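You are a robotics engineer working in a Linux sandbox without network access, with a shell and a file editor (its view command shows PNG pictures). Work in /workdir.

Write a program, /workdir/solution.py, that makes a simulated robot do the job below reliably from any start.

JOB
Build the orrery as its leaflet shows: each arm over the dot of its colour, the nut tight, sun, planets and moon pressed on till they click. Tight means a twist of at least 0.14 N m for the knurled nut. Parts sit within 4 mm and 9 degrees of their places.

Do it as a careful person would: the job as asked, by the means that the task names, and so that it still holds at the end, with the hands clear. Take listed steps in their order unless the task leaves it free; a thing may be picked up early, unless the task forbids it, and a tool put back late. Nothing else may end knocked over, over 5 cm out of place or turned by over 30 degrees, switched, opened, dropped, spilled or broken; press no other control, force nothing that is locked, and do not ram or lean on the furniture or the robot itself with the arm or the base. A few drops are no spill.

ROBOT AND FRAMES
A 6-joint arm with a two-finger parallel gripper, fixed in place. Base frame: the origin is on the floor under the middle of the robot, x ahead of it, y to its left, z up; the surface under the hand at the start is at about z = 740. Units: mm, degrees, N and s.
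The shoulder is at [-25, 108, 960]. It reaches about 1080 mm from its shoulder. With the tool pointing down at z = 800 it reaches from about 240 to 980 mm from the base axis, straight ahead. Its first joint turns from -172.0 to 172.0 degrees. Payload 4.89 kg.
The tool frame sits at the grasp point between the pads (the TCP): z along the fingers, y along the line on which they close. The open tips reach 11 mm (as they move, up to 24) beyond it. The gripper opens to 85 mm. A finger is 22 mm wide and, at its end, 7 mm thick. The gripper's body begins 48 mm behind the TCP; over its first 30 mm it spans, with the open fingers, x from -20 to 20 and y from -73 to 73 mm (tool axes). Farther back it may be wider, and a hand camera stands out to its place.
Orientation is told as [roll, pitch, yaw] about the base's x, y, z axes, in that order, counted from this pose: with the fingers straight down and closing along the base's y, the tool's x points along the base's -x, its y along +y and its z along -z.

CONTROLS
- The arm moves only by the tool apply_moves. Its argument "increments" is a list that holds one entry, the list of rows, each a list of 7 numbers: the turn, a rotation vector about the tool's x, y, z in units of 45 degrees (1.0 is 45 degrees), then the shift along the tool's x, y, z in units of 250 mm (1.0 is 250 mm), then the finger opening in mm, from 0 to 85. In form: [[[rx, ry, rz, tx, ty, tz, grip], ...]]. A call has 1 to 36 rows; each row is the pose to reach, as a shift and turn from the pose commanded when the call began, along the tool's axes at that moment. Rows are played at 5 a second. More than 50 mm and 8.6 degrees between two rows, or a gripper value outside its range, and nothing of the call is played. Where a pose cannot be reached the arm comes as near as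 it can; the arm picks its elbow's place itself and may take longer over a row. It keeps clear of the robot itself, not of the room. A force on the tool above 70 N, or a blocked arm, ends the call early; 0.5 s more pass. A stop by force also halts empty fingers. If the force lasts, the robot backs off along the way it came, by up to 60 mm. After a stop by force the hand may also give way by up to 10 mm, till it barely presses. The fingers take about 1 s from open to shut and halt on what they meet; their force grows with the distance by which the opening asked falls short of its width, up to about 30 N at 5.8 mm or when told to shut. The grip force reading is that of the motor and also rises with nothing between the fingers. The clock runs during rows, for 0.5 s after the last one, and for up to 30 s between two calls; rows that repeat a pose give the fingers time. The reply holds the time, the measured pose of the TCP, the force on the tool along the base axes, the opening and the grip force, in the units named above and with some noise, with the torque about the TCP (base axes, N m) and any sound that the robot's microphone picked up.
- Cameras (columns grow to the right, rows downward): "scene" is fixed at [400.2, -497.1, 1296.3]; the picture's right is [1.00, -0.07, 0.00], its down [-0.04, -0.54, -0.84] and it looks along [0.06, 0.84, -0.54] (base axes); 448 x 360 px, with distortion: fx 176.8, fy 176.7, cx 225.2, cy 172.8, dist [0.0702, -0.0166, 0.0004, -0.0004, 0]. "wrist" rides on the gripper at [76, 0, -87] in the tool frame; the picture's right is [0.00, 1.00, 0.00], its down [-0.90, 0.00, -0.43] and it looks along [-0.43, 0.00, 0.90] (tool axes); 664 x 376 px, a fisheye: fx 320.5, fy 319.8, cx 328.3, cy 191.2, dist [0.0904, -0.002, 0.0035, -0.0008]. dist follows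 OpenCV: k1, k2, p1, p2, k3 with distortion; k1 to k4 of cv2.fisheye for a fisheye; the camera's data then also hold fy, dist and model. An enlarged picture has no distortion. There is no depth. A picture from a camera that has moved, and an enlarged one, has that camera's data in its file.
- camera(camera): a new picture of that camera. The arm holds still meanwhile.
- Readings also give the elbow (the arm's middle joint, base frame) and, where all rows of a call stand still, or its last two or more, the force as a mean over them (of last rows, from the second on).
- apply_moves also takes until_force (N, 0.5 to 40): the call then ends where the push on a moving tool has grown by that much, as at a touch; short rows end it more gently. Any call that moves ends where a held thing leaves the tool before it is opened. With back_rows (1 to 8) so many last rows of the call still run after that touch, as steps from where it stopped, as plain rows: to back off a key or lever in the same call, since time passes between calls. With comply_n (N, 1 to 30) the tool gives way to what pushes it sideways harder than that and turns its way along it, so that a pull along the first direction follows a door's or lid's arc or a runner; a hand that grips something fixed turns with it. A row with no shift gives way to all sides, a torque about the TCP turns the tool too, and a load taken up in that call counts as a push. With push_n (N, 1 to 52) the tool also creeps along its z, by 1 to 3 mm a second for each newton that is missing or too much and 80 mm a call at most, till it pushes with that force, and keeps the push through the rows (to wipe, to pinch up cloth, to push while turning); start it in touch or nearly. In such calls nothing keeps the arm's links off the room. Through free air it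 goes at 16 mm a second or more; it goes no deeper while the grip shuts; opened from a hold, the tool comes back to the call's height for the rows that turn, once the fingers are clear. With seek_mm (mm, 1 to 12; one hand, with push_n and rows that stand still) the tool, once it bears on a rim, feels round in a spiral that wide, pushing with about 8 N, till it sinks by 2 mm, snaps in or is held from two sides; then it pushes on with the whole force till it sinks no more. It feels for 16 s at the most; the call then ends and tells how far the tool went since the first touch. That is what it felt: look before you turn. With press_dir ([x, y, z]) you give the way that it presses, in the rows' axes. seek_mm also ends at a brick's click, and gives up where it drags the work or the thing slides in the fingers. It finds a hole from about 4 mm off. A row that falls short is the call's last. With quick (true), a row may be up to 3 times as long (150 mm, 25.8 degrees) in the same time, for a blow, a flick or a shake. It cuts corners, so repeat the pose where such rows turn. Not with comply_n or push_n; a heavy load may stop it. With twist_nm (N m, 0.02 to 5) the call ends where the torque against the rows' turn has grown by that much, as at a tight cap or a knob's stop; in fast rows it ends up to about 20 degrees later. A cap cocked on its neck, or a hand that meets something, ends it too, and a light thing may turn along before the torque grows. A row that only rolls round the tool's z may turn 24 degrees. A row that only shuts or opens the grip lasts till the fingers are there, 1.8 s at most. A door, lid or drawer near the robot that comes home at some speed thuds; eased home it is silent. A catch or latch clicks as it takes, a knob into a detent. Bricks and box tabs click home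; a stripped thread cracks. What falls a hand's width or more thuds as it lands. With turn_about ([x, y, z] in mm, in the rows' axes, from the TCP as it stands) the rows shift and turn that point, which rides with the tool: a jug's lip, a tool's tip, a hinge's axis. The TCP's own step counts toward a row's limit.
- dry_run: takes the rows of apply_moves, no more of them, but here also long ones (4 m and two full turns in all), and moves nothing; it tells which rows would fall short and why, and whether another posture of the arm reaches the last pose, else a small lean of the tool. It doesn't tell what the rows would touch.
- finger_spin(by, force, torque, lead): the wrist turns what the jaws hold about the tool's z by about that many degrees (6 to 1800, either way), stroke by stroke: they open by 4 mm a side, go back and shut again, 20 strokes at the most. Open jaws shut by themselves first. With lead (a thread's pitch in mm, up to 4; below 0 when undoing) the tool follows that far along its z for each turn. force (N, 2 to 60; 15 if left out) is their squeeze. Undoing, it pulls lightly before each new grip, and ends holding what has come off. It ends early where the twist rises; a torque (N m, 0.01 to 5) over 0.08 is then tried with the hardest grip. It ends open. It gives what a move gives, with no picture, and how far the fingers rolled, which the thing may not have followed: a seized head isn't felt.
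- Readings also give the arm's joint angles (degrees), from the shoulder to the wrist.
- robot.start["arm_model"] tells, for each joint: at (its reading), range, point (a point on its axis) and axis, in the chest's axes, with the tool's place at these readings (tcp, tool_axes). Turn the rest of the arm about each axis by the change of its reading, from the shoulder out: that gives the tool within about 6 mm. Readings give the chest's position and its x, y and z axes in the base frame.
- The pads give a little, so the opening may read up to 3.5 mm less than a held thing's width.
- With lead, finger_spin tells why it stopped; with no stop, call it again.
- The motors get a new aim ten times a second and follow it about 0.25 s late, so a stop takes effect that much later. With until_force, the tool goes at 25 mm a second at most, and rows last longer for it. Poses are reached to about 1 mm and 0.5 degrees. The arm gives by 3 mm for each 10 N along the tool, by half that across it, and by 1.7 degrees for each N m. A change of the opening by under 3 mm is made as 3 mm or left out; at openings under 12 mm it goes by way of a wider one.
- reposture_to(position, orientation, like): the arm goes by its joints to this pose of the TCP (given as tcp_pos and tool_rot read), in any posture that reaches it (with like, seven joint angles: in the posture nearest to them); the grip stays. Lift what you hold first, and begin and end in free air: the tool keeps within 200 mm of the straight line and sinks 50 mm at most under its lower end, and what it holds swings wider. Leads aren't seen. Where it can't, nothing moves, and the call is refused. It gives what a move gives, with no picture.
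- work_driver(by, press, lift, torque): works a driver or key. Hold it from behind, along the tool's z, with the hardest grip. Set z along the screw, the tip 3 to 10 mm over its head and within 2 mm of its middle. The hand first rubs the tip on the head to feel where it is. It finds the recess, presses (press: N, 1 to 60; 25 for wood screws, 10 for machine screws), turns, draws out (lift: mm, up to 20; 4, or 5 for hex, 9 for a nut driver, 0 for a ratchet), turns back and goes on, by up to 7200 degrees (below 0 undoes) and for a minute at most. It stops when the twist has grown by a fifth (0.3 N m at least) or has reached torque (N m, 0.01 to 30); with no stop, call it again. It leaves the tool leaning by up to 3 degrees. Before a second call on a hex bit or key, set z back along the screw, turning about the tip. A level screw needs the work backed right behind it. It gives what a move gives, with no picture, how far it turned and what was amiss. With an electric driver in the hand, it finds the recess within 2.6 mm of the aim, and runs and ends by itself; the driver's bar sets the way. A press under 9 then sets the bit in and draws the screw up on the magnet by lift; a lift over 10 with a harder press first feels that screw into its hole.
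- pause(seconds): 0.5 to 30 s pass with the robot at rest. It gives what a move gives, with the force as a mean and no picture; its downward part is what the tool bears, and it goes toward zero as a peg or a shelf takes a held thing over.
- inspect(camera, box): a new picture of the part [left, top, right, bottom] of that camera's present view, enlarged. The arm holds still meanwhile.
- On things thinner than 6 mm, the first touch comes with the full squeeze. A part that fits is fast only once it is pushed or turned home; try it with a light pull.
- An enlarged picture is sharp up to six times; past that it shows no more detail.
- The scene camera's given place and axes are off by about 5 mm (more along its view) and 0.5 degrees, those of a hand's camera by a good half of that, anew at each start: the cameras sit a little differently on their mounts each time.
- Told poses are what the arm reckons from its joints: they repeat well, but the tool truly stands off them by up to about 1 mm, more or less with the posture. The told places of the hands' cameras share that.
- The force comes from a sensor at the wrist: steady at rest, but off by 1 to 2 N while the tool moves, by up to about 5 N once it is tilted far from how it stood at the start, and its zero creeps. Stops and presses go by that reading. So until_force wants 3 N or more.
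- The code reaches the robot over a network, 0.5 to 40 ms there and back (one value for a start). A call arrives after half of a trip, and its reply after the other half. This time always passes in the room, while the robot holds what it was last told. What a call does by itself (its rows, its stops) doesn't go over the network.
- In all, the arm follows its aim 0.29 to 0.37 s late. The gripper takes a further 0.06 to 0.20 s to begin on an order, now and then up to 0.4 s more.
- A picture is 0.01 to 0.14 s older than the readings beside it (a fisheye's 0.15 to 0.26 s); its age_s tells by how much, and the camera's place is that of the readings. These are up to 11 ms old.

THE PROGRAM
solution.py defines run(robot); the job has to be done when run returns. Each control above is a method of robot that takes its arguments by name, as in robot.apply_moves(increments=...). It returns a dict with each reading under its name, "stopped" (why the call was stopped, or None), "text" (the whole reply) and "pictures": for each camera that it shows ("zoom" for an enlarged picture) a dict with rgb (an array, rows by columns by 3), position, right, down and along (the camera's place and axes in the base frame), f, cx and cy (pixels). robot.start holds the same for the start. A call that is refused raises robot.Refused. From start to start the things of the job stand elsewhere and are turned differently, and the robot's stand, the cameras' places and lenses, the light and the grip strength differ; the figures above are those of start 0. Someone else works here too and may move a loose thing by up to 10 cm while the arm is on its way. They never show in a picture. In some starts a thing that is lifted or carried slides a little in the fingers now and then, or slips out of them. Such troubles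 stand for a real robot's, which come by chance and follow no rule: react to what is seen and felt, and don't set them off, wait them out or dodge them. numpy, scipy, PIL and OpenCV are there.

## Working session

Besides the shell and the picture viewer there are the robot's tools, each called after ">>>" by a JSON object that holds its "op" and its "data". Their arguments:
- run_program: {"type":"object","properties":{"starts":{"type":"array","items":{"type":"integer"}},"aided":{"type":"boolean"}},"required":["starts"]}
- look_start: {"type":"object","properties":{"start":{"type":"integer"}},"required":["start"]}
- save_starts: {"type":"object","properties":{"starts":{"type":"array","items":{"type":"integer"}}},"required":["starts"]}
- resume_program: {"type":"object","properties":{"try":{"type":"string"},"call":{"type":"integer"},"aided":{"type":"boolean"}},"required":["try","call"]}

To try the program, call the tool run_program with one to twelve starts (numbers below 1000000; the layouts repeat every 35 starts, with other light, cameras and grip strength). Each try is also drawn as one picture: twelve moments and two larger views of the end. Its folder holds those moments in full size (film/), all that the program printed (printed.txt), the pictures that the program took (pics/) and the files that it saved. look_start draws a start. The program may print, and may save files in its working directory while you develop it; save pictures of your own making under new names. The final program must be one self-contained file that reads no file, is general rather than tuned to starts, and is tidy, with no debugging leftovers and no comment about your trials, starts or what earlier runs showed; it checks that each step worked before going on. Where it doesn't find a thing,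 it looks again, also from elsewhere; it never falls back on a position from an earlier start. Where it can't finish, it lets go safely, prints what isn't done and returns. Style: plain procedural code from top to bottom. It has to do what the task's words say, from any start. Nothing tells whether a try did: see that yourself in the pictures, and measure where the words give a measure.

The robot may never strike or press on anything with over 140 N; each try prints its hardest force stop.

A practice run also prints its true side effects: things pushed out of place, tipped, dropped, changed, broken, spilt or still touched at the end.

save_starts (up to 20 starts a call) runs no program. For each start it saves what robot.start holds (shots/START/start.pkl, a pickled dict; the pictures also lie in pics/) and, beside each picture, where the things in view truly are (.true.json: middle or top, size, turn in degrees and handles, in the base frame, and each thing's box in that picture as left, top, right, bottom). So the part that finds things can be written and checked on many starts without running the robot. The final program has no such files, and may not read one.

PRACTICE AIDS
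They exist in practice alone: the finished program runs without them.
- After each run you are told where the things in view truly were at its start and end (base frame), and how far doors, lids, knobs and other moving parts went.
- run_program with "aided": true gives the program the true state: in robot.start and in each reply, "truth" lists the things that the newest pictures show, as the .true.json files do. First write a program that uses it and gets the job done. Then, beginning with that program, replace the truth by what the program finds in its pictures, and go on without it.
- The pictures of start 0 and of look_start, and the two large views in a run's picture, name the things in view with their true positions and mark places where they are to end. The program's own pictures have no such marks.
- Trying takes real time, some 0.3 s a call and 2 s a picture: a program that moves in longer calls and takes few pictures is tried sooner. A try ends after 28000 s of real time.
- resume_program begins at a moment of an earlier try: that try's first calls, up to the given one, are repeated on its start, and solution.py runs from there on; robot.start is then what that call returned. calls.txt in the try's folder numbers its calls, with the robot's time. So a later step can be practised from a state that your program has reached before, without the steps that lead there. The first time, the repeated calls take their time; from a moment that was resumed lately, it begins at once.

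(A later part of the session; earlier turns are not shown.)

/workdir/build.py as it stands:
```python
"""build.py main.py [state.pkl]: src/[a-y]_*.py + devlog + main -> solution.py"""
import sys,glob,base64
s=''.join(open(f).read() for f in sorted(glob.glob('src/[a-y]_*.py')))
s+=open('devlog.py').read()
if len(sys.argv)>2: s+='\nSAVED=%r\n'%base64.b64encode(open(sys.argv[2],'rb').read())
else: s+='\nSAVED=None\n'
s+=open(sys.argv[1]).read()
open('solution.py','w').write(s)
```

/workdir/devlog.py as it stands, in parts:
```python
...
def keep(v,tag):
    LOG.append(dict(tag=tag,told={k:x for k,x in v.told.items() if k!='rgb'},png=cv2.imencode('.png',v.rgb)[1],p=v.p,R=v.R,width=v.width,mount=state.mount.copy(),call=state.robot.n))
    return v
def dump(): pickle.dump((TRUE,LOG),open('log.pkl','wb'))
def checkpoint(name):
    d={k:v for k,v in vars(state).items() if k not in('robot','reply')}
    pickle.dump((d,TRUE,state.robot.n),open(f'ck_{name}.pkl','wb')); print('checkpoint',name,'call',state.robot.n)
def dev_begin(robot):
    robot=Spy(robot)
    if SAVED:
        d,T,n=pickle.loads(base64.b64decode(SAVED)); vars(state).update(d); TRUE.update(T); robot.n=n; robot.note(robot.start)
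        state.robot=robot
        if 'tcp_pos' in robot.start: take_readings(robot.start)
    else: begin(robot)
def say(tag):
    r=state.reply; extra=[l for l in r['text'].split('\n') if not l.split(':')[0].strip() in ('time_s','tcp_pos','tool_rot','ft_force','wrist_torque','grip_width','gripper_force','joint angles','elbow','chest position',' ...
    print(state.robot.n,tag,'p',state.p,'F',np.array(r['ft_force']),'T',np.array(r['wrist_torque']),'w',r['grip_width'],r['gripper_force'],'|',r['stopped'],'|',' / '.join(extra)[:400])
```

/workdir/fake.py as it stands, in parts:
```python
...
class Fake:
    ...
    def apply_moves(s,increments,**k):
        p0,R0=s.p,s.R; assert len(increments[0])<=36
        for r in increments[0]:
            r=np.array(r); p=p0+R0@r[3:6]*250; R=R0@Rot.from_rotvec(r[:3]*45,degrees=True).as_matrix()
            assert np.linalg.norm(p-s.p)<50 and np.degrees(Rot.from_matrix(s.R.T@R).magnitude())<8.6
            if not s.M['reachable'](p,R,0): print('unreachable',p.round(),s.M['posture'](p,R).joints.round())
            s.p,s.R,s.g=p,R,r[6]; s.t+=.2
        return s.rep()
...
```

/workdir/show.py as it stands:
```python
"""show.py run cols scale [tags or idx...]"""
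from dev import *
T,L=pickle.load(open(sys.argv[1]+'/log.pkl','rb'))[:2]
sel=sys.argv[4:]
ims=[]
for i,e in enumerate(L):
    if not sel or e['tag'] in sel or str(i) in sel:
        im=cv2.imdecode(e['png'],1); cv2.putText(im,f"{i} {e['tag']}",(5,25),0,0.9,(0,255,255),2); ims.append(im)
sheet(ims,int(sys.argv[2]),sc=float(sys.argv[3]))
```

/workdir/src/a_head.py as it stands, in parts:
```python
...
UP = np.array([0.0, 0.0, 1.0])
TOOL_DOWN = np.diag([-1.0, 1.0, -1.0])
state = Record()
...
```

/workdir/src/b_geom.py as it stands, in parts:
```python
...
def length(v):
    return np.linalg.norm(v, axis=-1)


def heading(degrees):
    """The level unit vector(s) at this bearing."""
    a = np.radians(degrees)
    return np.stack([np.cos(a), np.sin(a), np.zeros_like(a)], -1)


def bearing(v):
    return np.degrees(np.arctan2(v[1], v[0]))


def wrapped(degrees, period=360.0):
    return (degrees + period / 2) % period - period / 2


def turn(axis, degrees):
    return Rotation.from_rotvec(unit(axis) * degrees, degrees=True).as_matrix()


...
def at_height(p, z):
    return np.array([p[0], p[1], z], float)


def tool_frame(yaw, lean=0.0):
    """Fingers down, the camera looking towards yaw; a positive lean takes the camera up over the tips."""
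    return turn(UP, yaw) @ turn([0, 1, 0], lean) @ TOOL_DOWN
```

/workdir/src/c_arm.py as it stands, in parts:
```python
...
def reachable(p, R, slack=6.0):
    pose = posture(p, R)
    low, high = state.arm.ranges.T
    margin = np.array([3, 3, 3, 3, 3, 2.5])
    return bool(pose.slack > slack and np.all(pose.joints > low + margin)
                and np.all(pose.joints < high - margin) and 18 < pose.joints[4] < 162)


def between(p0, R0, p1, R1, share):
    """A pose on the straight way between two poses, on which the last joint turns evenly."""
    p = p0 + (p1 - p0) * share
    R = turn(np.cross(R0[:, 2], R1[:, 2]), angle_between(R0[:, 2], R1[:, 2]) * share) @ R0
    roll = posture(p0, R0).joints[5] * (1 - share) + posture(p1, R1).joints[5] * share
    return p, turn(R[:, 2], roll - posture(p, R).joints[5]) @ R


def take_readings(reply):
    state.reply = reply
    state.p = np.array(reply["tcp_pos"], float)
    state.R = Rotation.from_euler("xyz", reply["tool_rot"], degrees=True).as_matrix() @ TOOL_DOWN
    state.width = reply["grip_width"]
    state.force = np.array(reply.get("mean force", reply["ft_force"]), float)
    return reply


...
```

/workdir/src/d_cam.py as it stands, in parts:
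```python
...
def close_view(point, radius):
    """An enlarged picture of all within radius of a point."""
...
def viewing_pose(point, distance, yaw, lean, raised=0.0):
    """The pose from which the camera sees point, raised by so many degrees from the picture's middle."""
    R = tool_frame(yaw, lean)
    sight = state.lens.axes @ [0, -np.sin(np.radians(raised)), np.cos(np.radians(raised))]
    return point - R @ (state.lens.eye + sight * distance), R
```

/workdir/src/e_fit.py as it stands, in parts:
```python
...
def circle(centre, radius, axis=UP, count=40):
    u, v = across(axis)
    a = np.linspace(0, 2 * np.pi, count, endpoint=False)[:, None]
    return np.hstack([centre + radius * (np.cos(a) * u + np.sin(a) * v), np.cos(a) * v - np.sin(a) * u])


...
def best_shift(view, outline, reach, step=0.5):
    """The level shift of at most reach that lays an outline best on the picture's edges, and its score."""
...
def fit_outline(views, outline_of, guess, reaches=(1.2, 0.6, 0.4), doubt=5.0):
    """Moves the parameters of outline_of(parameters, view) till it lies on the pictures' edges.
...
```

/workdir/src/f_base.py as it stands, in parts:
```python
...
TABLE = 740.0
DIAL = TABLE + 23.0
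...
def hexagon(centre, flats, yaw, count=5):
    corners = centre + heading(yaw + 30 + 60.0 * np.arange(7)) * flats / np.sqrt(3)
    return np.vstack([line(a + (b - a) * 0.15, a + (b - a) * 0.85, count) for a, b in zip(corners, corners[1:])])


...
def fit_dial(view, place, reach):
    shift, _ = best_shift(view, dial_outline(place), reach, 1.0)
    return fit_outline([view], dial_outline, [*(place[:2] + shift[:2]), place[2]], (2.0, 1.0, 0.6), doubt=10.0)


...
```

```bash
cd /workdir && python3 - <<'E'
s=open('src/c_arm.py').read()
a=s.index('def take_readings'); 
s=s[:a]+'''def take_readings(reply, asked=None):
    """Notes a reply, and where the arm now aims: near the asked pose if it got there, else where it stands."""
    state.reply = reply
    state.p = np.array(reply["tcp_pos"], float)
    state.R = Rotation.from_euler("xyz", reply["tool_rot"], degrees=True).as_matrix() @ TOOL_DOWN
    state.width = reply["grip_width"]
    state.force = np.array(reply.get("mean force", reply["ft_force"]), float)
    state.aim = state.p, state.R
    if asked is not None and length(asked[0] - state.p) < 1.6:
        slip = Rotation.from_matrix(state.R @ asked[1].T).as_rotvec()
        state.aim = asked[0] + 0.25 * (state.p - asked[0]), Rotation.from_rotvec(0.4 * slip).as_matrix() @ asked[1]
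    return reply


def play(poses, **options):
    """Plays poses, one a row. Tells whether all of them were played."""
    p0, R0 = state.aim
    rows = [[*Rotation.from_matrix(R0.T @ R).as_rotvec(degrees=True) / 45, *R0.T @ (p - p0) / 250, state.grip]
            for p, R in poses]
    if "press_dir" in options:
        options["press_dir"] = (R0.T @ options["press_dir"]).tolist()
    reply = state.robot.apply_moves(increments=[np.array(rows).tolist()], **options)
    done = not reply["stopped"] and "out of reach" not in reply["text"]
    take_readings(reply, poses[-1] if done and "push_n" not in options and "comply_n" not in options else None)
    return done


def move(p, R=None, step=45.0, rest=1, **options):
    """Goes straight to a pose in rows of at most step mm. Tells whether it went all the way."""
    p, R = np.asarray(p, float), state.aim[1] if R is None else R
    while True:
        count = max(1, int(np.ceil(length(p - state.aim[0]) / step)))
        while True:
            poses = [between(*state.aim, p, R, i / count) for i in range(count + 1)]
            largest = max(Rotation.from_matrix(a[1].T @ b[1]).magnitude() for a, b in zip(poses, poses[1:]))
            if np.degrees(largest) < 8.3:
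                break
            count = int(count * np.degrees(largest) / 8.3) + 1
        if count + rest <= 36:
            return play(poses[1:] + poses[-1:] * rest, **options)
        if not play(poses[1:min(count, 35)] + [poses[min(count, 35) - 1]] * 2, **options):
            return False


def stand(rows, **options):
    return play([state.aim] * rows, **options)


def set_grip(width):
    state.grip = float(np.clip(width, 0, 85))
    stand(2)


def tip_reach(width):
    """How far the fingertips stand out beyond the tool's point at this opening."""
    return np.sqrt(57.5 ** 2 - (width / 2 - 5.5) ** 2) - 33.0


'''
open('src/c_arm.py','w').write(s)
s=open('devlog.py').read()
s=s.replace("'chest position','chest axes')]","'chest position','chest axes','mean force') and 'joints allow' not in l and 'stopped in' not in l]").replace("r['stopped'],","(r['stopped'] or '')[:70],").replace("np.array(r['ft_force'])","state.force")
open('devlog.py','w').write(s)
E
cat > m1.py <<'E'
def view_of(c,dist,yaw,lean,raised,rad,tag):
    p,R=viewing_pose(c,dist,yaw,lean,raised); assert reachable(p,R),(p,)
    move(p,R,rest=2); return keep(close_view(c,rad),tag)
def ring_fit(v,c,z,yaw,r=13):
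    c=at_height(c,z); c=c+best_shift(v,circle(c,r),5)[0]
    return fit_outline([v],lambda y,v:np.vstack([circle(at_height(y,z),r),hexagon(at_height(y,z),12.4,y[2])]),[c[0],c[1],yaw])
def moved(outline,centre,M):
    return np.hstack([outline[:,:3]@M.T+centre,outline[:,3:]@M.T])
def in_hand(top,M):
    "top, M in tool frame"
    c=state.p+state.R@top; M=state.R@M
    v=keep(close_view(c,30),'hand'); O=np.vstack([circle(np.zeros(3),13),hexagon(np.zeros(3),12.4,0)])
    f=lambda y,v:moved(O,y[:3],Rotation.from_rotvec(y[3:],degrees=True).as_matrix()@M)
    y,q=fit_outline([v],f,np.r_[c,0,0,0],(2.0,1.0,.5,.25))
    print('in hand',state.R.T@(y[:3]-c),state.R.T@y[3:],round(q,2))
    return state.R.T@(y[:3]-state.p),state.R.T@Rotation.from_rotvec(y[3:],degrees=True).as_matrix()@M
DOT={'purple':2,'orange':0,'red':4,'blue':1,'green':3,'black':5}
def run(robot):
    dev_begin(robot)
    b=at_height(state.base,DIAL); pan=bearing(b-state.arm.origin)
    seat=780
    for name in ('gear wheel','purple arm','orange arm','red arm','blue arm','green arm','black arm'):
        t=TRUE[name]; c=np.array(t['centre']); arm='arm' in name; h=12 if arm else 10
        c=at_height(c-heading(t['yaw'])*(t['size'][0]/2-13)*arm,740+h)
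        move(at_height(state.p,1000))
        v=view_of(c,290,bearing(c-state.arm.origin),0,0,45,name); y,q=ring_fit(v,c,c[2],t['yaw']); print(name,y,q)
        w=26 if arm else 54; lean=24 if name[:3] in ('pur','ora') else 0
        goal=state.base[2]+60*DOT[name.split()[0]] if arm else y[2]+wrapped(state.base[2]-y[2],60)
        dyaw=wrapped(goal-y[2])
        yaw=min((y[2]+90,y[2]-90),key=lambda a:max(abs(wrapped(a-pan)),abs(wrapped(a+dyaw-pan)))) if arm else pan
        R=tool_frame(yaw,lean); z=R[:,2]
        g=at_height(y,TABLE+(8 if arm else 2))-z*tip_reach(w)
        state.grip=w+10
        move(at_height(g,960),R); move(g+UP*15,R); move(g,R,step=10,until_force=5); say('down')
        if arm:
            move(g-UP*6,R,step=1,until_force=3,rest=2); say('bar'); print('tips at',(state.p+z*tip_reach(w+10))[2]); move(state.p+UP*2)
        set_grip(0); say('grip'); top,M=state.R.T@(at_height(y,740+h)-state.p),state.R.T@turn(UP,y[2])
        move(at_height(g,800),R,step=15,rest=2); say('lift'); in_hand(top,M)
        move(at_height(g,960),R)
        R=turn(UP,dyaw)@R
        eye=at_height(b,1050)-heading(yaw+dyaw)*(-15+2.5*lean)
        move(eye-R@state.lens.eye,R,rest=2); v=keep(close_view(b,70),'dial'); f=fit_dial(v,state.base,4); print('dial',f)
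        top,M=in_hand(top,M)
        R=turn(UP,goal)@M.T; at=lambda zb:at_height(f[0],zb+h)-R@top
        move(at(892),R); move(at(868),R,step=6,until_force=6,rest=2); say('thread')
        checkpoint(name.split()[0])
        if arm:
            stand(30,push_n=8,comply_n=2,press_dir=-UP); say('push'); print('bottom',(state.p+state.R@top)-UP*h,seat)
            stand(8,push_n=8,comply_n=2,press_dir=-UP); say('push'); print('bottom',(state.p+state.R@top)-UP*h,seat)
        else: move(at(822),R,step=4,comply_n=2); say('slide')
        in_hand(top,M)
        set_grip(w+10); say('open')
        move(at_height(state.p,950),rest=2); keep(close_view(at_height(b,800),80),'after'); print(TRUE[name]); seat+=h
    checkpoint('arms')
    dump()
E
python3 build.py m1.py runs/012_start3/ck_cal.pkl
```

```text
(no output)
```

>>> {"op": "resume_program", "data": {"try": "012_start3", "call": 13, "aided": true}}

```text
start 3: the program ran to its end; ended at 276 s after 158 calls; force stops 0; side effects: none; picture: runs/014_start3/film.png
truly, at the start (base frame, mm): orrery base middle [637.0, 283.0, 812.0], turned -45.0 degrees; gear wheel middle [686.0, -115.0, 745.0], turned -147.0 degrees; purple arm middle [524.0, 403.0, 786.0], turned 72.0 degrees; orange arm middle [442.0, 460.0, 780.0], turned -149.0 degrees; red arm middle [429.0, 570.0, 774.0], turned 45.0 degrees; blue arm middle [443.0, 236.0, 768.0], turned -32.0 degrees; green arm middle [724.0, 456.0, 762.0], turned -140.0 degrees; black arm middle [789.0, 335.0, 756.0], turned 97.0 degrees; purple planet middle [581.0, 155.0, 755.0], turned -75.0 degrees; orange planet middle [637.0, -91.0, 752.0], turned -58.0 degrees; red planet middle [743.0, -56.0, 747.0], turned 82.0 degrees; blue planet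 middle [927.0, 115.0, 749.0], turned -172.0 degrees; white moon middle [831.0, 255.0, 746.0], turned -103.0 degrees; black planet middle [720.0, 366.0, 746.0], turned 3.0 degrees; knurled nut middle [586.0, 513.0, 746.0], turned -38.0 degrees; yellow sun middle [707.0, 229.0, 758.0], turned 177.0 degrees
truly, at the end (base frame, mm): orrery base middle [637.0, 284.0, 812.0], turned -45.0 degrees; gear wheel middle [637.0, 284.0, 785.0], turned -168.0 degrees; purple arm middle [656.0, 350.0, 836.0], turned 74.0 degrees; orange arm middle [678.0, 239.0, 841.0], turned -46.0 degrees; red arm middle [588.0, 271.0, 848.0], turned -166.0 degrees; blue arm middle [691.0, 297.0, 852.0], turned 15.0 degrees; green arm middle [613.0, 308.0, 860.0], turned 135.0 degrees; black arm middle [789.0, 335.0, 756.0], turned 97.0 degrees; purple planet middle [581.0, 155.0, 755.0], turned -75.0 degrees; orange planet middle [637.0, -91.0, 752.0], turned -58.0 degrees; red planet middle [743.0, -56.0, 747.0], turned 82.0 degrees; white moon middle [831.0, 255.0, 746.0], turned -103.0 degrees; green planet middle [901.0, 68.0, 748.0], turned 99.0 degrees; black planet middle [720.0, 366.0, 746.0], turned 3.0 degrees; knurled nut middle [586.0, 513.0, 746.0], turned -38.0 degrees; yellow sun middle [707.0, 229.0, 758.0], turned 177.0 degrees
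48.4 477.9 766.7] F [0.13 0.27 1.14] T [-0.03  0.05  0.01] w 35.9 0.4 |  | 
tips at 743.575139198391
134 grip p [748.4 478.2 768.8] F [-0.28 -0.33  0.39] T [ 0.01 -0.03  0.01] w 26.0 25.8 |  | 
135 lift p [748.4 476.9 800.2] F [ 0.07 -0.14 -0.69] T [ 0.   -0.02  0.01] w 26.0 26.4 |  | 
in hand [ 0.96 -0.13  0.53] [-0.17 -0.26  0.22] 1.0
dial (array([636.44, 283.57, -45.41]), np.float64(0.75))
in hand [0.89 0.   0.97] [-0.1  -0.07 -0.14] 1.0
142 thread p [638.2 284.2 897.9] F [ 0.16 -0.06 -0.29] T [-0.01  0.03  0.02] w 26.0 25.7 |  | 
checkpoint green call 142
143 push p [637.3 284.3 866.9] F [-1.04 -0.42  4.74] T [0.01 0.1  0.01] w 26.0 25.4 |  | 
bottom [635.97 283.31 837.13] 838
144 push p [637.3 284.2 866.9] F [-1.08  0.41  7.22] T [0.02 0.01 0.01] w 26.0 26.2 |  | 
bottom [635.97 283.21 837.13] 838
in hand [-0.36 -0.27  0.26] [-0.02  0.13  0.45] 0.75
146 open p [637.4 284.2 867. ] F [0.08 0.14 0.46] T [-0.03  0.03  0.01] w 35.9 0.1 |  | 
{'name': 'green arm', 'centre': [614.0, 308.0, 860.0], 'size': [92.0, 26.0, 43.0], 'yaw': 134.0, 'tilt': 3, 'foot_top_z': [835.0, 884.0]}
black arm [792.19 310.58  97.15] 0.9428571428571428
154 down p [792.2 311.6 786.2] F [-0.1  0.2  1.1] T [-0.06  0.09  0.02] w 35.9 0.1 | stopped in row 2: the force on the tool changed by as much as was aske | 
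155 bar p [792.  311.5 785.7] F [-0.2 -0.2  2. ] T [0.01 0.12 0.01] w 35.9 0.1 | stopped in row 4: the force on the tool changed by as much as was aske | 
tips at 762.575139198391
157 grip p [791.6 311.4 787.4] F [-0.43 -0.29  0.65] T [0.03 0.02 0.02] w 0.0 20.8 |  | 
158 lift p [792.5 310.9 799.6] F [ 0.15 -0.12 -0.09] T [-0.02  0.    0.  ] w 0.0 20.7 |  | 
in hand [0.81 1.36 0.57] [ 5.29  0.47 -0.13] 0.09
dial (array([636.34, 283.38, -45.49]), np.float64(0.7395833333333334))
in hand [-0. -0.  0.] [ 0.  0. -0.] 0.0
165 thread p [636.8 282.3 915.7] F [ 0.29 -0.05  0.6 ] T [0.02 0.05 0.02] w 0.0 21.1 |  | 
checkpoint black call 165
166 push p [636.7 282.4 908.8] F [-0.62 -1.45  7.25] T [-0.03  0.03  0.04] w 0.0 21.5 |  | 
bottom [636.53 283.36 861.4 ] 850
167 push p [636.7 282.4 908.8] F [-0.75 -1.46  7.68] T [-0.01  0.01  0.04] w 0.0 21.0 |  | 
bottom [636.53 283.36 861.4 ] 850
in hand [-0.19  0.97  2.44] [-4.91 -0.17  2.14] 0.41
169 open p [636.7 282.5 908.8] F [ 0.23 -0.15  0.31] T [0.   0.05 0.03] w 35.9 0.2 |  | 
{'name': 'black arm', 'centre': [789.0, 335.0, 756.0], 'size': [76.0, 26.0, 31.0], 'yaw': 97.0, 'tilt': 0, 'foot_top_z': [740.0, 771.0]}
checkpoint arms call 171
```

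```bash
cd /workdir && head -72 runs/014_start3/printed.txt | grep -v checkpoint | sed 's/  */ /g; s/stopped in row/row/; s/: the force on the tool changed by as much as was aske//' | cut -c1-135; python3 show.py runs/014_start3 6 0.4 
```

```text
gear wheel [ 685.95 -114.71 -146.9 ] 1.0
19 down p [ 686. -114.4 762.3] F [ 0. -0.2 0. ] T [0.03 0.01 0.02] w 64.5 0.1 | | 
20 grip p [ 685.9 -114.4 762.5] F [ 0.05 -0.16 0.19] T [-0.03 0.03 0.01] w 53.6 25.5 | | 
21 lift p [ 685.7 -114.4 799.9] F [-0.39 -0.13 -1.4 ] T [ 0.02 -0.06 0. ] w 53.6 25.6 | | 
in hand [0.15 0.3 1.18] [-0.06 -0.33 -0.24] 1.0
dial (array([636.23, 283.2 , -45.51]), np.float64(0.9587628865979382))
in hand [0.44 0.44 0.95] [-0.1 -0.19 -0.29] 0.99
28 thread p [637.2 283.2 891.7] F [-0.03 -0.15 -1.47] T [-0.01 0.03 0. ] w 53.6 25.7 | | 
29 slide p [636.6 283.4 844.8] F [ 0.2 -0.1 -1.3] T [0.02 0.03 0.01] w 53.6 25.9 | | 
in hand [-0.2 -0.22 -0.1 ] [-0.01 0.81 0.67] 0.67
31 open p [636.6 283.3 844.9] F [-0.03 -0.15 0.01] T [0.04 0. 0. ] w 64.0 0.1 | | 
{'name': 'gear wheel', 'centre': [637.0, 283.0, 785.0], 'size': [54.0, 54.0, 10.0], 'yaw': -168.0, 'tilt': 0, 'foot_top_z': [780.0, 790
purple arm [502.42 336.49 71.59] 1.0
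39 down p [512.3 333.2 769.7] F [ 0. -1.3 0.1] T [ 0.2 0.03 -0.06] w 35.9 0.0 | | 
40 bar p [512.1 333. 765.9] F [ 0.2 -0.8 0.7] T [ 0.1 -0.01 -0.04] w 35.9 0.1 | row 6 | 
tips at 744.7743884560725
42 grip p [512.3 333. 768.1] F [-0.2 -1.18 -0.1 ] T [ 0.19 0.02 -0.05] w 26.0 26.0 | | 
43 lift p [511.2 333.8 799.9] F [ 0.1 -1.03 -0.79] T [ 0.08 0.05 -0.04] w 26.0 25.2 | | 
in hand [ 0.78 -0.31 0.5 ] [ 0.26 0.64 -0.13] 1.0
dial (array([636.16, 283.55, -45.44]), np.float64(1.0))
in hand [0.49 0.15 1. ] [0.8 0.18 0.27] 0.98
50 thread p [646.5 280. 897.1] F [ 0.07 -1.17 -0.55] T [ 0.11 0. -0.06] w 26.0 26.0 | | 
51 push p [646.4 280.5 818.1] F [-0.04 -1.02 -0.4 ] T [ 0.08 0.02 -0.05] w 26.0 25.9 | | 
bottom [635.7 284.11 789.25] 790
52 push p [646.6 280.6 817.9] F [-0.84 -0.88 6.02] T [ 0.08 0.12 -0.03] w 26.0 25.4 | | 
bottom [635.87 284.2 789.07] 790
in hand [ 0.43 -0.34 -1.78] [-5.06 -1.78 -8.48] 0.46
54 open p [646.5 280.6 817.9] F [-0.11 -1.22 0.41] T [ 0.16 0. -0.04] w 35.9 0.1 | | 
{'name': 'purple arm', 'centre': [655.0, 353.0, 833.0], 'size': [166.0, 26.0, 92.0], 'yaw': 75.0, 'tilt': 3, 'foot_top_z': [783.0, 883.
orange arm [ 492.63 490.91 -148.85] 1.0
62 down p [497.3 482.3 769.7] F [-0.2 -0.8 0.2] T [ 0.1 -0.01 -0.02] w 35.9 0.0 | | 
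63 bar p [497.8 483. 766.6] F [-0.2 -0.9 0.2] T [ 0.12 -0.02 -0.01] w 35.9 0.2 | row 7 | 
tips at 745.4743884560726
65 grip p [497.9 482.8 768.4] F [-0.18 -0.9 0.28] T [ 0.09 0.04 -0.01] w 26.0 26.2 | | 
66 lift p [497.2 482.8 799.9] F [-0.45 -0.81 -0.85] T [ 0.14 -0.03 -0.04] w 26.0 26.0 | | 
in hand [0.35 0.35 0.86] [-0.07 -0.29 -0.16] 1.0
dial (array([636.16, 283.22, -45.51]), np.float64(0.8817204301075269))
in hand [0.82 0.36 1.01] [ 0.59 0.3 -0.3 ] 0.98
73 thread p [643.9 290.2 897.1] F [ 0.12 -0.82 -0.5 ] T [ 0.2 0.04 -0.03] w 26.0 25.7 | | 
74 push p [643.9 290.2 830.5] F [-0.26 -1.27 0.83] T [ 0.12 0.05 -0.04] w 26.0 25.8 | | 
bottom [636.07 282.86 801.46] 802
75 push p [643.9 290.2 830.5] F [-1.46 -1.91 6.97] T [ 0.1 0.08 -0.04] w 26.0 25.9 | | 
bottom [636.09 282.83 801.46] 802
in hand [-0.59 0.24 0.38] [3.12 4.02 1.66] 0.48
77 open p [643.8 290.2 830.6] F [ 0.15 -1.1 0.68] T [ 0.17 0.04 -0.06] w 35.9 0.0 | | 
{'name': 'orange arm', 'centre': [680.0, 240.0, 840.0], 'size': [146.0, 26.0, 80.0], 'yaw': -45.0, 'tilt': 3, 'foot_top_z': [796.0, 884
red arm [394.57 534.13 45.13] 1.0
85 down p [394.8 533.9 772.1] F [ 0.3 -0.2 0.4] T [0.01 0.05 0.01] w 35.6 0.0 | | 
86 bar p [394.8 534.1 766.8] F [ 0.13 -0.38 1.57] T [0. 0.08 0.02] w 35.9 0.0 | row 9 | 
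tips at 743.6751391983909
88 grip p [395. 533.9 768.7] F [ 0.06 -0.22 0.36] T [-0.01 -0.01 0.01] w 26.0 25.8 | | 
89 lift p [394.8 534. 799.7] F [ 0.06 -0.17 -0.82] T [-0.01 0.04 0. ] w 26.0 25.6 | | 
in hand [1.49 0.21 0.72] [ 0.07 -0.11 0.16] 1.0
dial (array([636.21, 283.67, -45.5 ]), np.float64(0.8854166666666666))
in hand [0.95 0.34 1.01] [ 0. -0.09 0.02] 1.0
96 thread p [635.9 284.9 897.4] F [ 0.09 -0.08 -0.18] T [ 0.02 -0.04 0.01] w 26.0 25.6 | | 
97 push p [636.1 284.6 843. ] F [-0.04 -0.67 1.96] T [0.01 0. 0.02] w 26.0 25.6 | | 
bottom [636.21 283.13 813.29] 814
98 push p [636.2 284.6 843. ] F [-1.28 -0.86 7.17] T [0. 0.03 0.02] w 26.0 25.8 | | 
bottom [636.31 283.13 813.29] 814
in hand [ 0.35 -0.24 -0.13] [0.01 0.33 0.35] 0.58
100 open p [636.2 284.6 843. ] F [ 0.14 -0.25 0.58] T [0. 0.02 0.02] w 35.9 0.1 | | 
{'name': 'red arm', 'centre': [587.0, 271.0, 847.0], 'size': [126.0, 26.0, 68.0], 'yaw': -166.0, 'tilt': 3, 'foot_top_z': [809.0, 884.0
blue arm [396.08 264.95 -31.94] 0.9571428571428572
108 down p [395.9 265.9 771.8] F [ 0.3 -0.2 0.6] T [0. 0.05 0.01] w 35.9 0.1 | | 
109 bar p [396.1 265.9 766.6] F [-0.1 -0.4 2.22] T [-0.03 -0.04 0.02] w 35.9 0.5 | | 
tips at 743.4751391983909
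111 grip p [395.9 265.8 768.4] F [ 0.16 -0.11 0.3 ] T [ 0. -0.02 0.01] w 26.0 25.8 | | 
```

View /tmp/m.png

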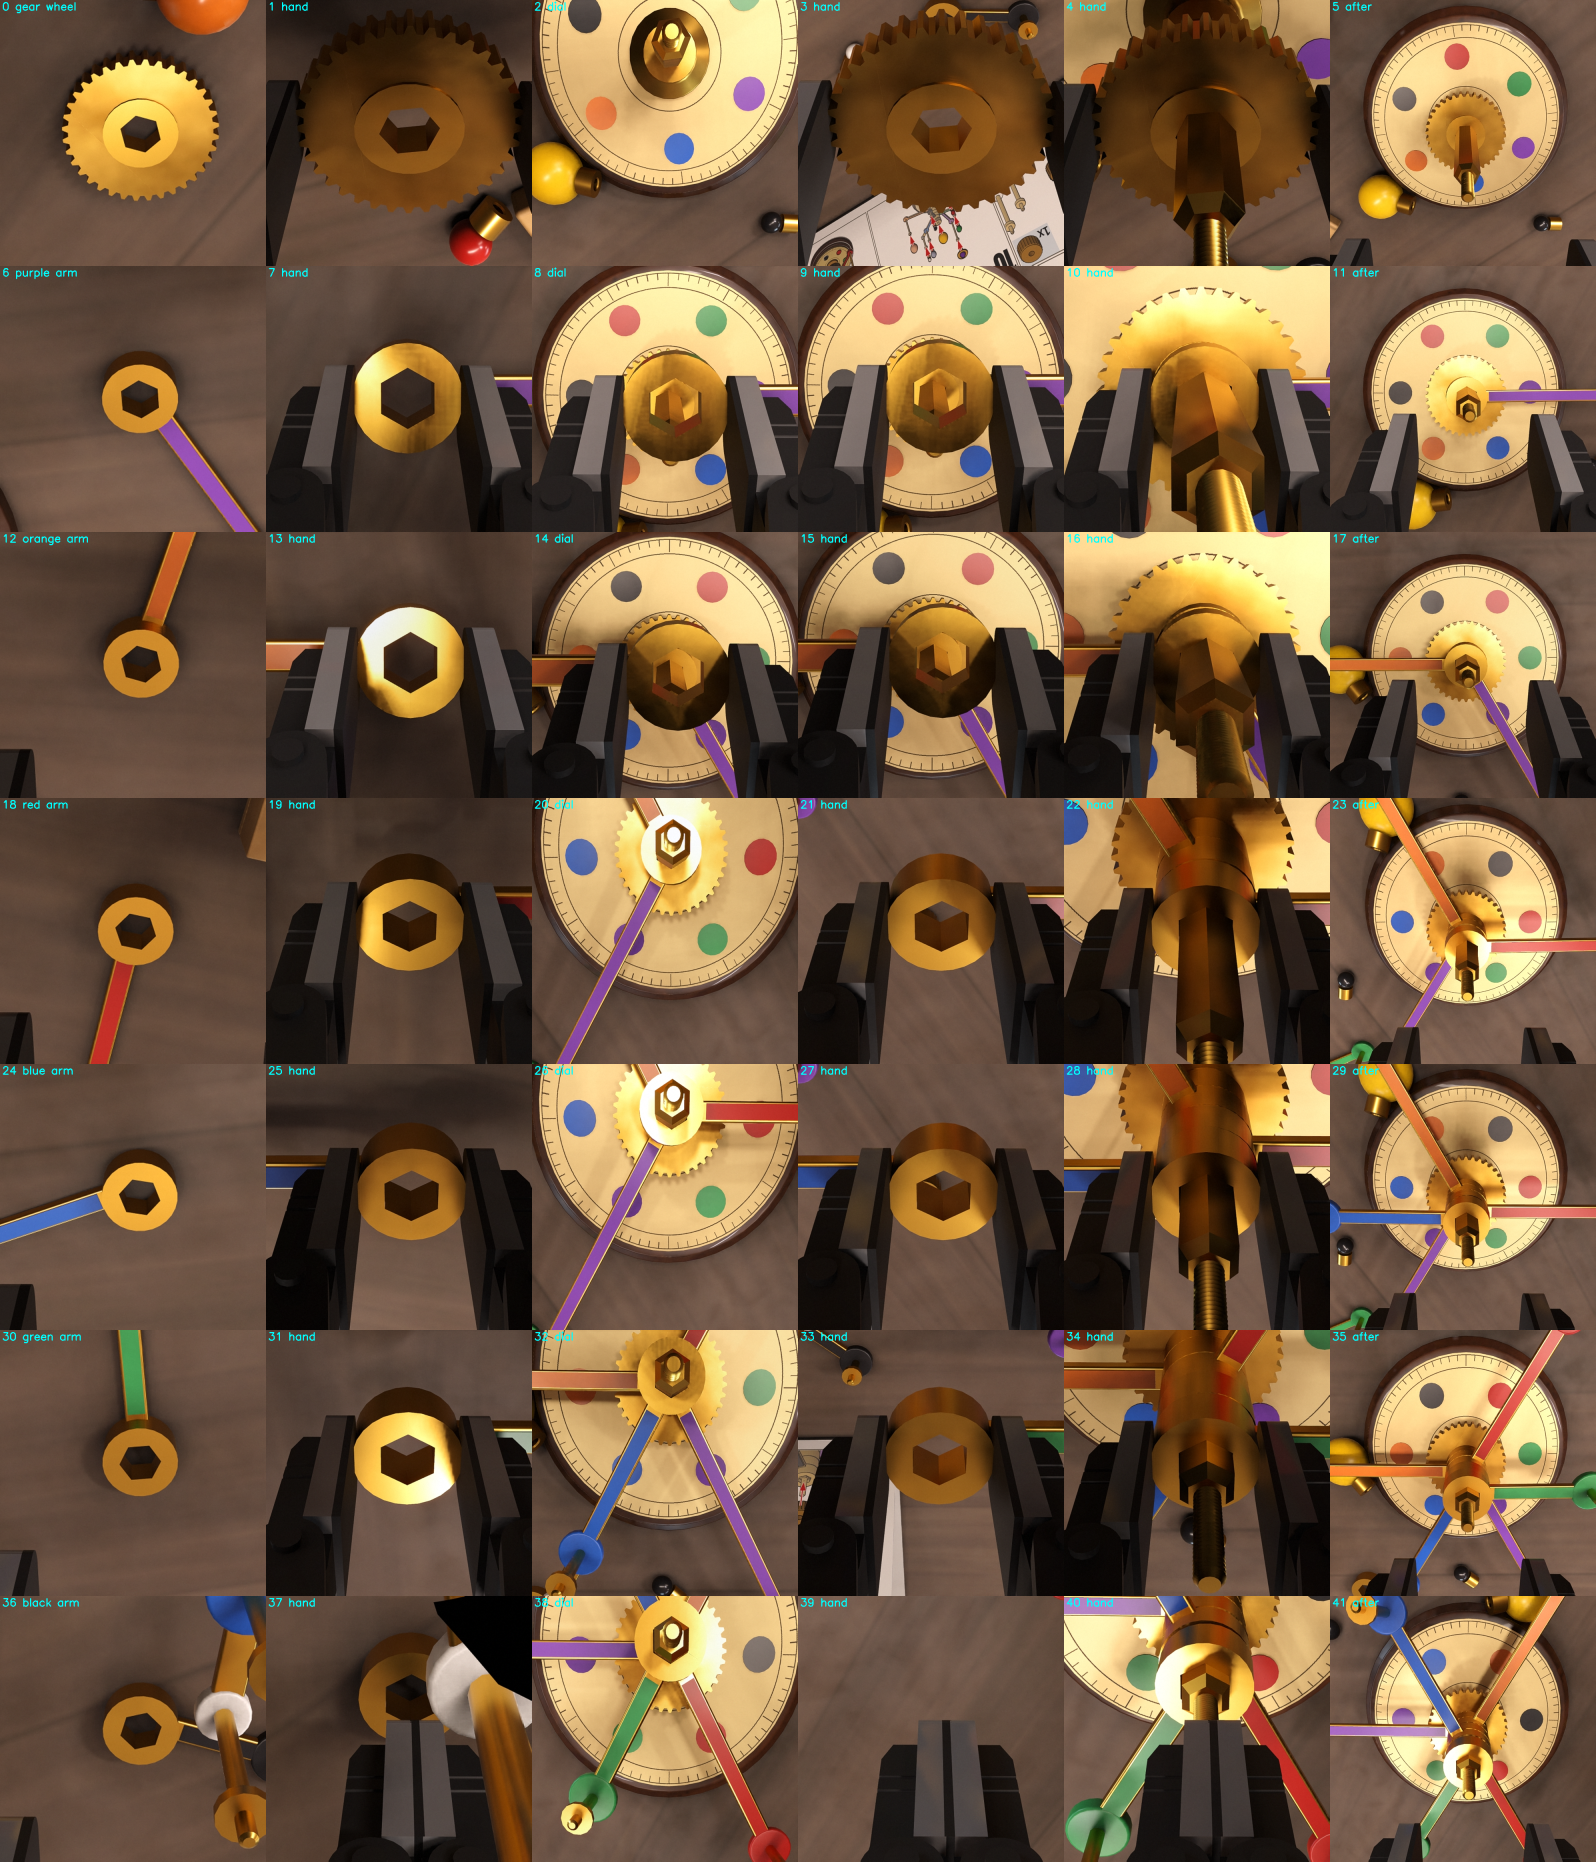

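```bash
cd /workdir
grep -n "" runs/014_start3/calls.txt | sed -n 143,152p | cut -c1-150
python3 - <<'E'
s=open('/workdir/m1.py').read()
h=s[:s.index('def run(')]
open('/workdir/mh.py','w').write(h)
r=s[s.index('def run('):]
r=r.replace("('gear wheel','purple arm','orange arm','red arm','blue arm','green arm','black arm')","('black arm',)").replace("seat=780","seat=850").replace("yaw=min(","yaw=max(")
r=r.replace("    checkpoint('arms')\n    dump()\n","""    checkpoint('arms')
    t=TRUE['knurled nut']; c=at_height(t['centre'],752); move(at_height(state.p,1000))
    v=view_of(c,290,bearing(c-state.arm.origin),0,0,45,'nut'); c=c+best_shift(v,circle(c,3),5)[0]
    y,q=fit_outline([v],lambda y,v:np.vstack([circle(at_height(y,752),y[2]),circle(at_height(y,752),y[3])]),[c[0],c[1],3,13.2]); print(y,q)
    R=tool_frame(pan); g=at_height(y,742+tip_reach(27)); state.grip=37
    move(at_height(g,960),R); move(g+UP*15,R); move(g,R,step=10,until_force=5); say('down'); set_grip(0); say('grip')
    move(at_height(g,960),R); top=np.array([0,0,tip_reach(27)-10])
    move(at_height(b,930),R,rest=2); keep(close_view(state.p+state.R@top,30),'hand')
    move(at_height(b,888+12)-R@top,R,rest=2); keep(close_view(state.p+state.R@top,30),'hand'); checkpoint('nut')
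    stand(10,push_n=5,comply_n=2); say('touch'); print('bottom',(state.p+state.R@top)-UP*12); keep(close_view(state.p+state.R@top,30),'hand')
    for i in range(3):
        take_readings(state.robot.finger_spin(by=720,force=20,torque=0.2,lead=1.0)); say('spin'); print('bottom',(state.p+state.R@top)-UP*12,np.array(state.reply['tool_rot'])); keep(close_view(state.p+state.R@top,30),'hand'); print(TRUE['knurled nut'])
    dump()
""")
open('/workdir/m3.py','w').write(h+r)
E
python3 build.py m3.py runs/014_start3/ck_green.pkl
```

```text
143:143 234.2 s apply_moves
144:144 236.4 s apply_moves
145:145 236.4 s inspect
146:146 238.4 s apply_moves
147:147 239.9 s apply_moves
148:148 239.9 s inspect
149:149 241.2 s apply_moves
150:150 242.9 s apply_moves
151:151 242.9 s inspect
152:152 244.3 s apply_moves
```

>>> {"op": "resume_program", "data": {"try": "014_start3", "call": 148, "aided": true}}

```text
start 3: the program ran to its end; ended at 309 s after 43 calls; force stops 0; side effects: none; picture: runs/015_start3/film.png
truly, at the start (base frame, mm): orrery base middle [637.0, 283.0, 812.0], turned -45.0 degrees; gear wheel middle [686.0, -115.0, 745.0], turned -147.0 degrees; purple arm middle [524.0, 403.0, 786.0], turned 72.0 degrees; orange arm middle [442.0, 460.0, 780.0], turned -149.0 degrees; red arm middle [429.0, 570.0, 774.0], turned 45.0 degrees; blue arm middle [443.0, 236.0, 768.0], turned -32.0 degrees; green arm middle [724.0, 456.0, 762.0], turned -140.0 degrees; black arm middle [789.0, 335.0, 756.0], turned 97.0 degrees; purple planet middle [581.0, 155.0, 755.0], turned -75.0 degrees; orange planet middle [637.0, -91.0, 752.0], turned -58.0 degrees; red planet middle [743.0, -56.0, 747.0], turned 82.0 degrees; blue planet middle [927.0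, 115.0, 749.0], turned -172.0 degrees; white moon middle [831.0, 255.0, 746.0], turned -103.0 degrees; black planet middle [720.0, 366.0, 746.0], turned 3.0 degrees; knurled nut middle [586.0, 513.0, 746.0], turned -38.0 degrees; yellow sun middle [707.0, 229.0, 758.0], turned 177.0 degrees
truly, at the end (base frame, mm): orrery base middle [637.0, 283.0, 812.0], turned -45.0 degrees; gear wheel middle [637.0, 283.0, 785.0], turned -168.0 degrees; purple arm middle [656.0, 353.0, 833.0], turned 75.0 degrees; orange arm middle [452.0, 458.0, 780.0], turned -143.0 degrees; red arm middle [429.0, 570.0, 774.0], turned 45.0 degrees; blue arm middle [443.0, 236.0, 768.0], turned -32.0 degrees; green arm middle [724.0, 456.0, 762.0], turned -140.0 degrees; black arm middle [630.0, 259.0, 818.0], turned -105.0 degrees; purple planet middle [581.0, 155.0, 755.0], turned -75.0 degrees; orange planet middle [637.0, -91.0, 752.0], turned -58.0 degrees; red planet middle [743.0, -56.0, 747.0], turned 82.0 degrees; blue planet middle [927.0, 115.0, 749.0], turned -172.0 degrees; white moon middle [831.0, 255.0, 746.0], turned -103.0 degrees; green planet middle [901.0, 68.0, 748.0], turned 99.0 degrees; black planet middle [720.0, 366.0, 746.0], turned 3.0 degrees; knurled nut middle [612.0, 428.0, 746.0], turned -75.0 degrees
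 0.32] T [-0.01  0.08  0.01] w 26.0 25.6 |  | 
152 lift p [792.6 310.7 799.9] F [ 0.16 -0.09 -0.58] T [0.01 0.04 0.  ] w 26.0 26.2 |  | 
in hand [0.37 0.79 0.46] [ 0.05 -0.1   0.18] 0.98
dial (array([636.21, 283.38, -45.45]), np.float64(0.875))
in hand [1.17 0.89 0.78] [-0.   -0.09 -0.07] 0.98
159 thread p [637.2 283.1 897.8] F [ 0.09 -0.08 -0.33] T [ 0.04 -0.02  0.02] w 26.0 26.2 |  | 
checkpoint black call 159
160 push p [637.2 282.9 836.6] F [-0.36  0.09  2.55] T [-0.11  0.    0.12] w 26.0 25.9 |  | 
bottom [636.1  283.41 806.82] 850
161 push p [637.1 283.2 836.6] F [0.14 0.79 7.21] T [-0.01  0.22  0.02] w 26.0 25.6 |  | 
bottom [635.9  283.83 806.83] 850
in hand [ 0.17 -0.18  0.06] [-0.01 -0.09  0.67] 0.66
163 open p [637.  283.2 836.7] F [0.05 0.01 0.27] T [-0.02  0.01  0.01] w 35.9 0.0 |  | 
{'name': 'black arm', 'centre': [630.0, 259.0, 818.0], 'size': [76.0, 26.0, 31.0], 'yaw': -105.0, 'tilt': 3, 'foot_top_z': [801.0, 836.0]}
checkpoint arms call 165
[585.97 512.85   3.28  12.52] 1.0
171 down p [585.8 513.  766.5] F [0.3 0.2 0.3] T [-0.03  0.05  0.03] w 35.6 0.0 |  | 
172 grip p [585.7 513.  766.5] F [ 0.28 -0.13  0.33] T [-0.03  0.03  0.03] w 26.8 26.1 |  | 
checkpoint nut call 177
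178 touch p [636.3 283.7 908.7] F [-0.95 -0.41  3.62] T [0.04 0.05 0.02] w 0.0 16.0 |  | 
bottom [636.33 283.74 882.76]
180 spin p [635.9 283.3 908.7] F [ 0.25 -0.09  1.7 ] T [0.01 0.01 0.02] w 0.0 20.8 | the jaws are shut, and hold nothing | fingers rolled: 0.0 / strokes: 0 / stopped: the jaws are shut, and hold nothing
bottom [635.92 283.37 882.76] [ 0.2 -0.2 26.5]
{'name': 'knurled nut', 'centre': [612.0, 428.0, 746.0], 'size': [27.0, 27.0, 12.0], 'yaw': -75.0, 'tilt': 0, 'foot_top_z': [740.0, 752.0]}
182 spin p [635.9 283.3 908.7] F [ 0.12 -0.24  0.17] T [0.05 0.01 0.03] w 0.0 21.0 | the jaws are shut, and hold nothing | fingers rolled: 0.0 / strokes: 0 / stopped: the jaws are shut, and hold nothing
bottom [635.93 283.34 882.76] [ 0.1 -0.2 26.5]
{'name': 'knurled nut', 'centre': [612.0, 428.0, 746.0], 'size': [27.0, 27.0, 12.0], 'yaw': -75.0, 'tilt': 0, 'foot_top_z': [740.0, 752.0]}
184 spin p [635.9 283.3 908.7] F [ 0.11 -0.22  0.18] T [0.01 0.03 0.03] w 0.0 21.5 | the jaws are shut, and hold nothing | fingers rolled: 0.0 / strokes: 0 / stopped: the jaws are shut, and hold nothing
bottom [635.93 283.34 882.76] [ 0.1 -0.2 26.5]
{'name': 'knurled nut', 'centre': [612.0, 428.0, 746.0], 'size': [27.0, 27.0, 12.0], 'yaw': -75.0, 'tilt': 0, 'foot_top_z': [740.0, 752.0]}
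```

```bash
cd /workdir && sed -n '55,72p;170,182p' runs/015_start3/calls.txt | cut -c1-200; sed -n '55,72p' runs/014_start3/calls.txt; head -12 runs/015_start3/printed.txt | cut -c1-200
```

```text
55 86.7 s apply_moves
56 86.7 s inspect
57 88.0 s apply_moves
58 90.9 s apply_moves
59 90.9 s inspect
60 94.7 s apply_moves
61 96.4 s apply_moves
62 97.8 s apply_moves
63 99.7 s apply_moves
64 100.8 s apply_moves
65 102.3 s apply_moves
66 103.9 s apply_moves
67 104.0 s inspect
68 105.4 s apply_moves
69 109.3 s apply_moves
70 109.4 s inspect
71 109.5 s inspect
72 110.6 s apply_moves
170 284.0 s apply_moves
171 284.0 s inspect
172 285.3 s apply_moves
173 288.0 s apply_moves
174 288.0 s inspect
175 289.6 s apply_moves
176 291.3 s apply_moves
177 292.8 s apply_moves
178 294.2 s apply_moves
179 296.1 s apply_moves
180 297.6 s apply_moves
181 297.6 s inspect
182 299.1 s apply_moves
55 86.7 s apply_moves
56 86.7 s inspect
57 88.0 s apply_moves
58 90.9 s apply_moves
59 90.9 s inspect
60 94.7 s apply_moves
61 96.4 s apply_moves
62 97.8 s apply_moves
63 99.7 s apply_moves
64 100.8 s apply_moves
65 102.3 s apply_moves
66 103.9 s apply_moves
67 104.0 s inspect
68 105.7 s apply_moves
69 109.6 s apply_moves
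70 109.6 s inspect
71 109.7 s inspect
72 110.9 s apply_moves
black arm [791.98 310.69  96.96] 0.9714285714285714
148 down p [791.8 310.1 772. ] F [-0.1 -0.3  0.6] T [ 0.05 -0.01  0.01] w 35.9 0.1 |  | 
149 bar p [791.7 310.1 766.7] F [-0.37 -0.06  0.81] T [-0.02 -0.03  0.02] w 35.9 0.5 |  | 
tips at 743.575139198391
151 grip p [792. 310. 769.] F [ 0.33 -0.18  0.32] T [-0.01  0.08  0.01] w 26.0 25.6 |  | 
152 lift p [792.6 310.7 799.9] F [ 0.16 -0.09 -0.58] T [0.01 0.04 0.  ] w 26.0 26.2 |  | 
in hand [0.37 0.79 0.46] [ 0.05 -0.1   0.18] 0.98
dial (array([636.21, 283.38, -45.45]), np.float64(0.875))
in hand [1.17 0.89 0.78] [-0.   -0.09 -0.07] 0.98
159 thread p [637.2 283.1 897.8] F [ 0.09 -0.08 -0.33] T [ 0.04 -0.02  0.02] w 26.0 26.2 |  | 
checkpoint black call 159
160 push p [637.2 282.9 836.6] F [-0.36  0.09  2.55] T [-0.11  0.    0.12] w 26.0 25.9 |  | 
```

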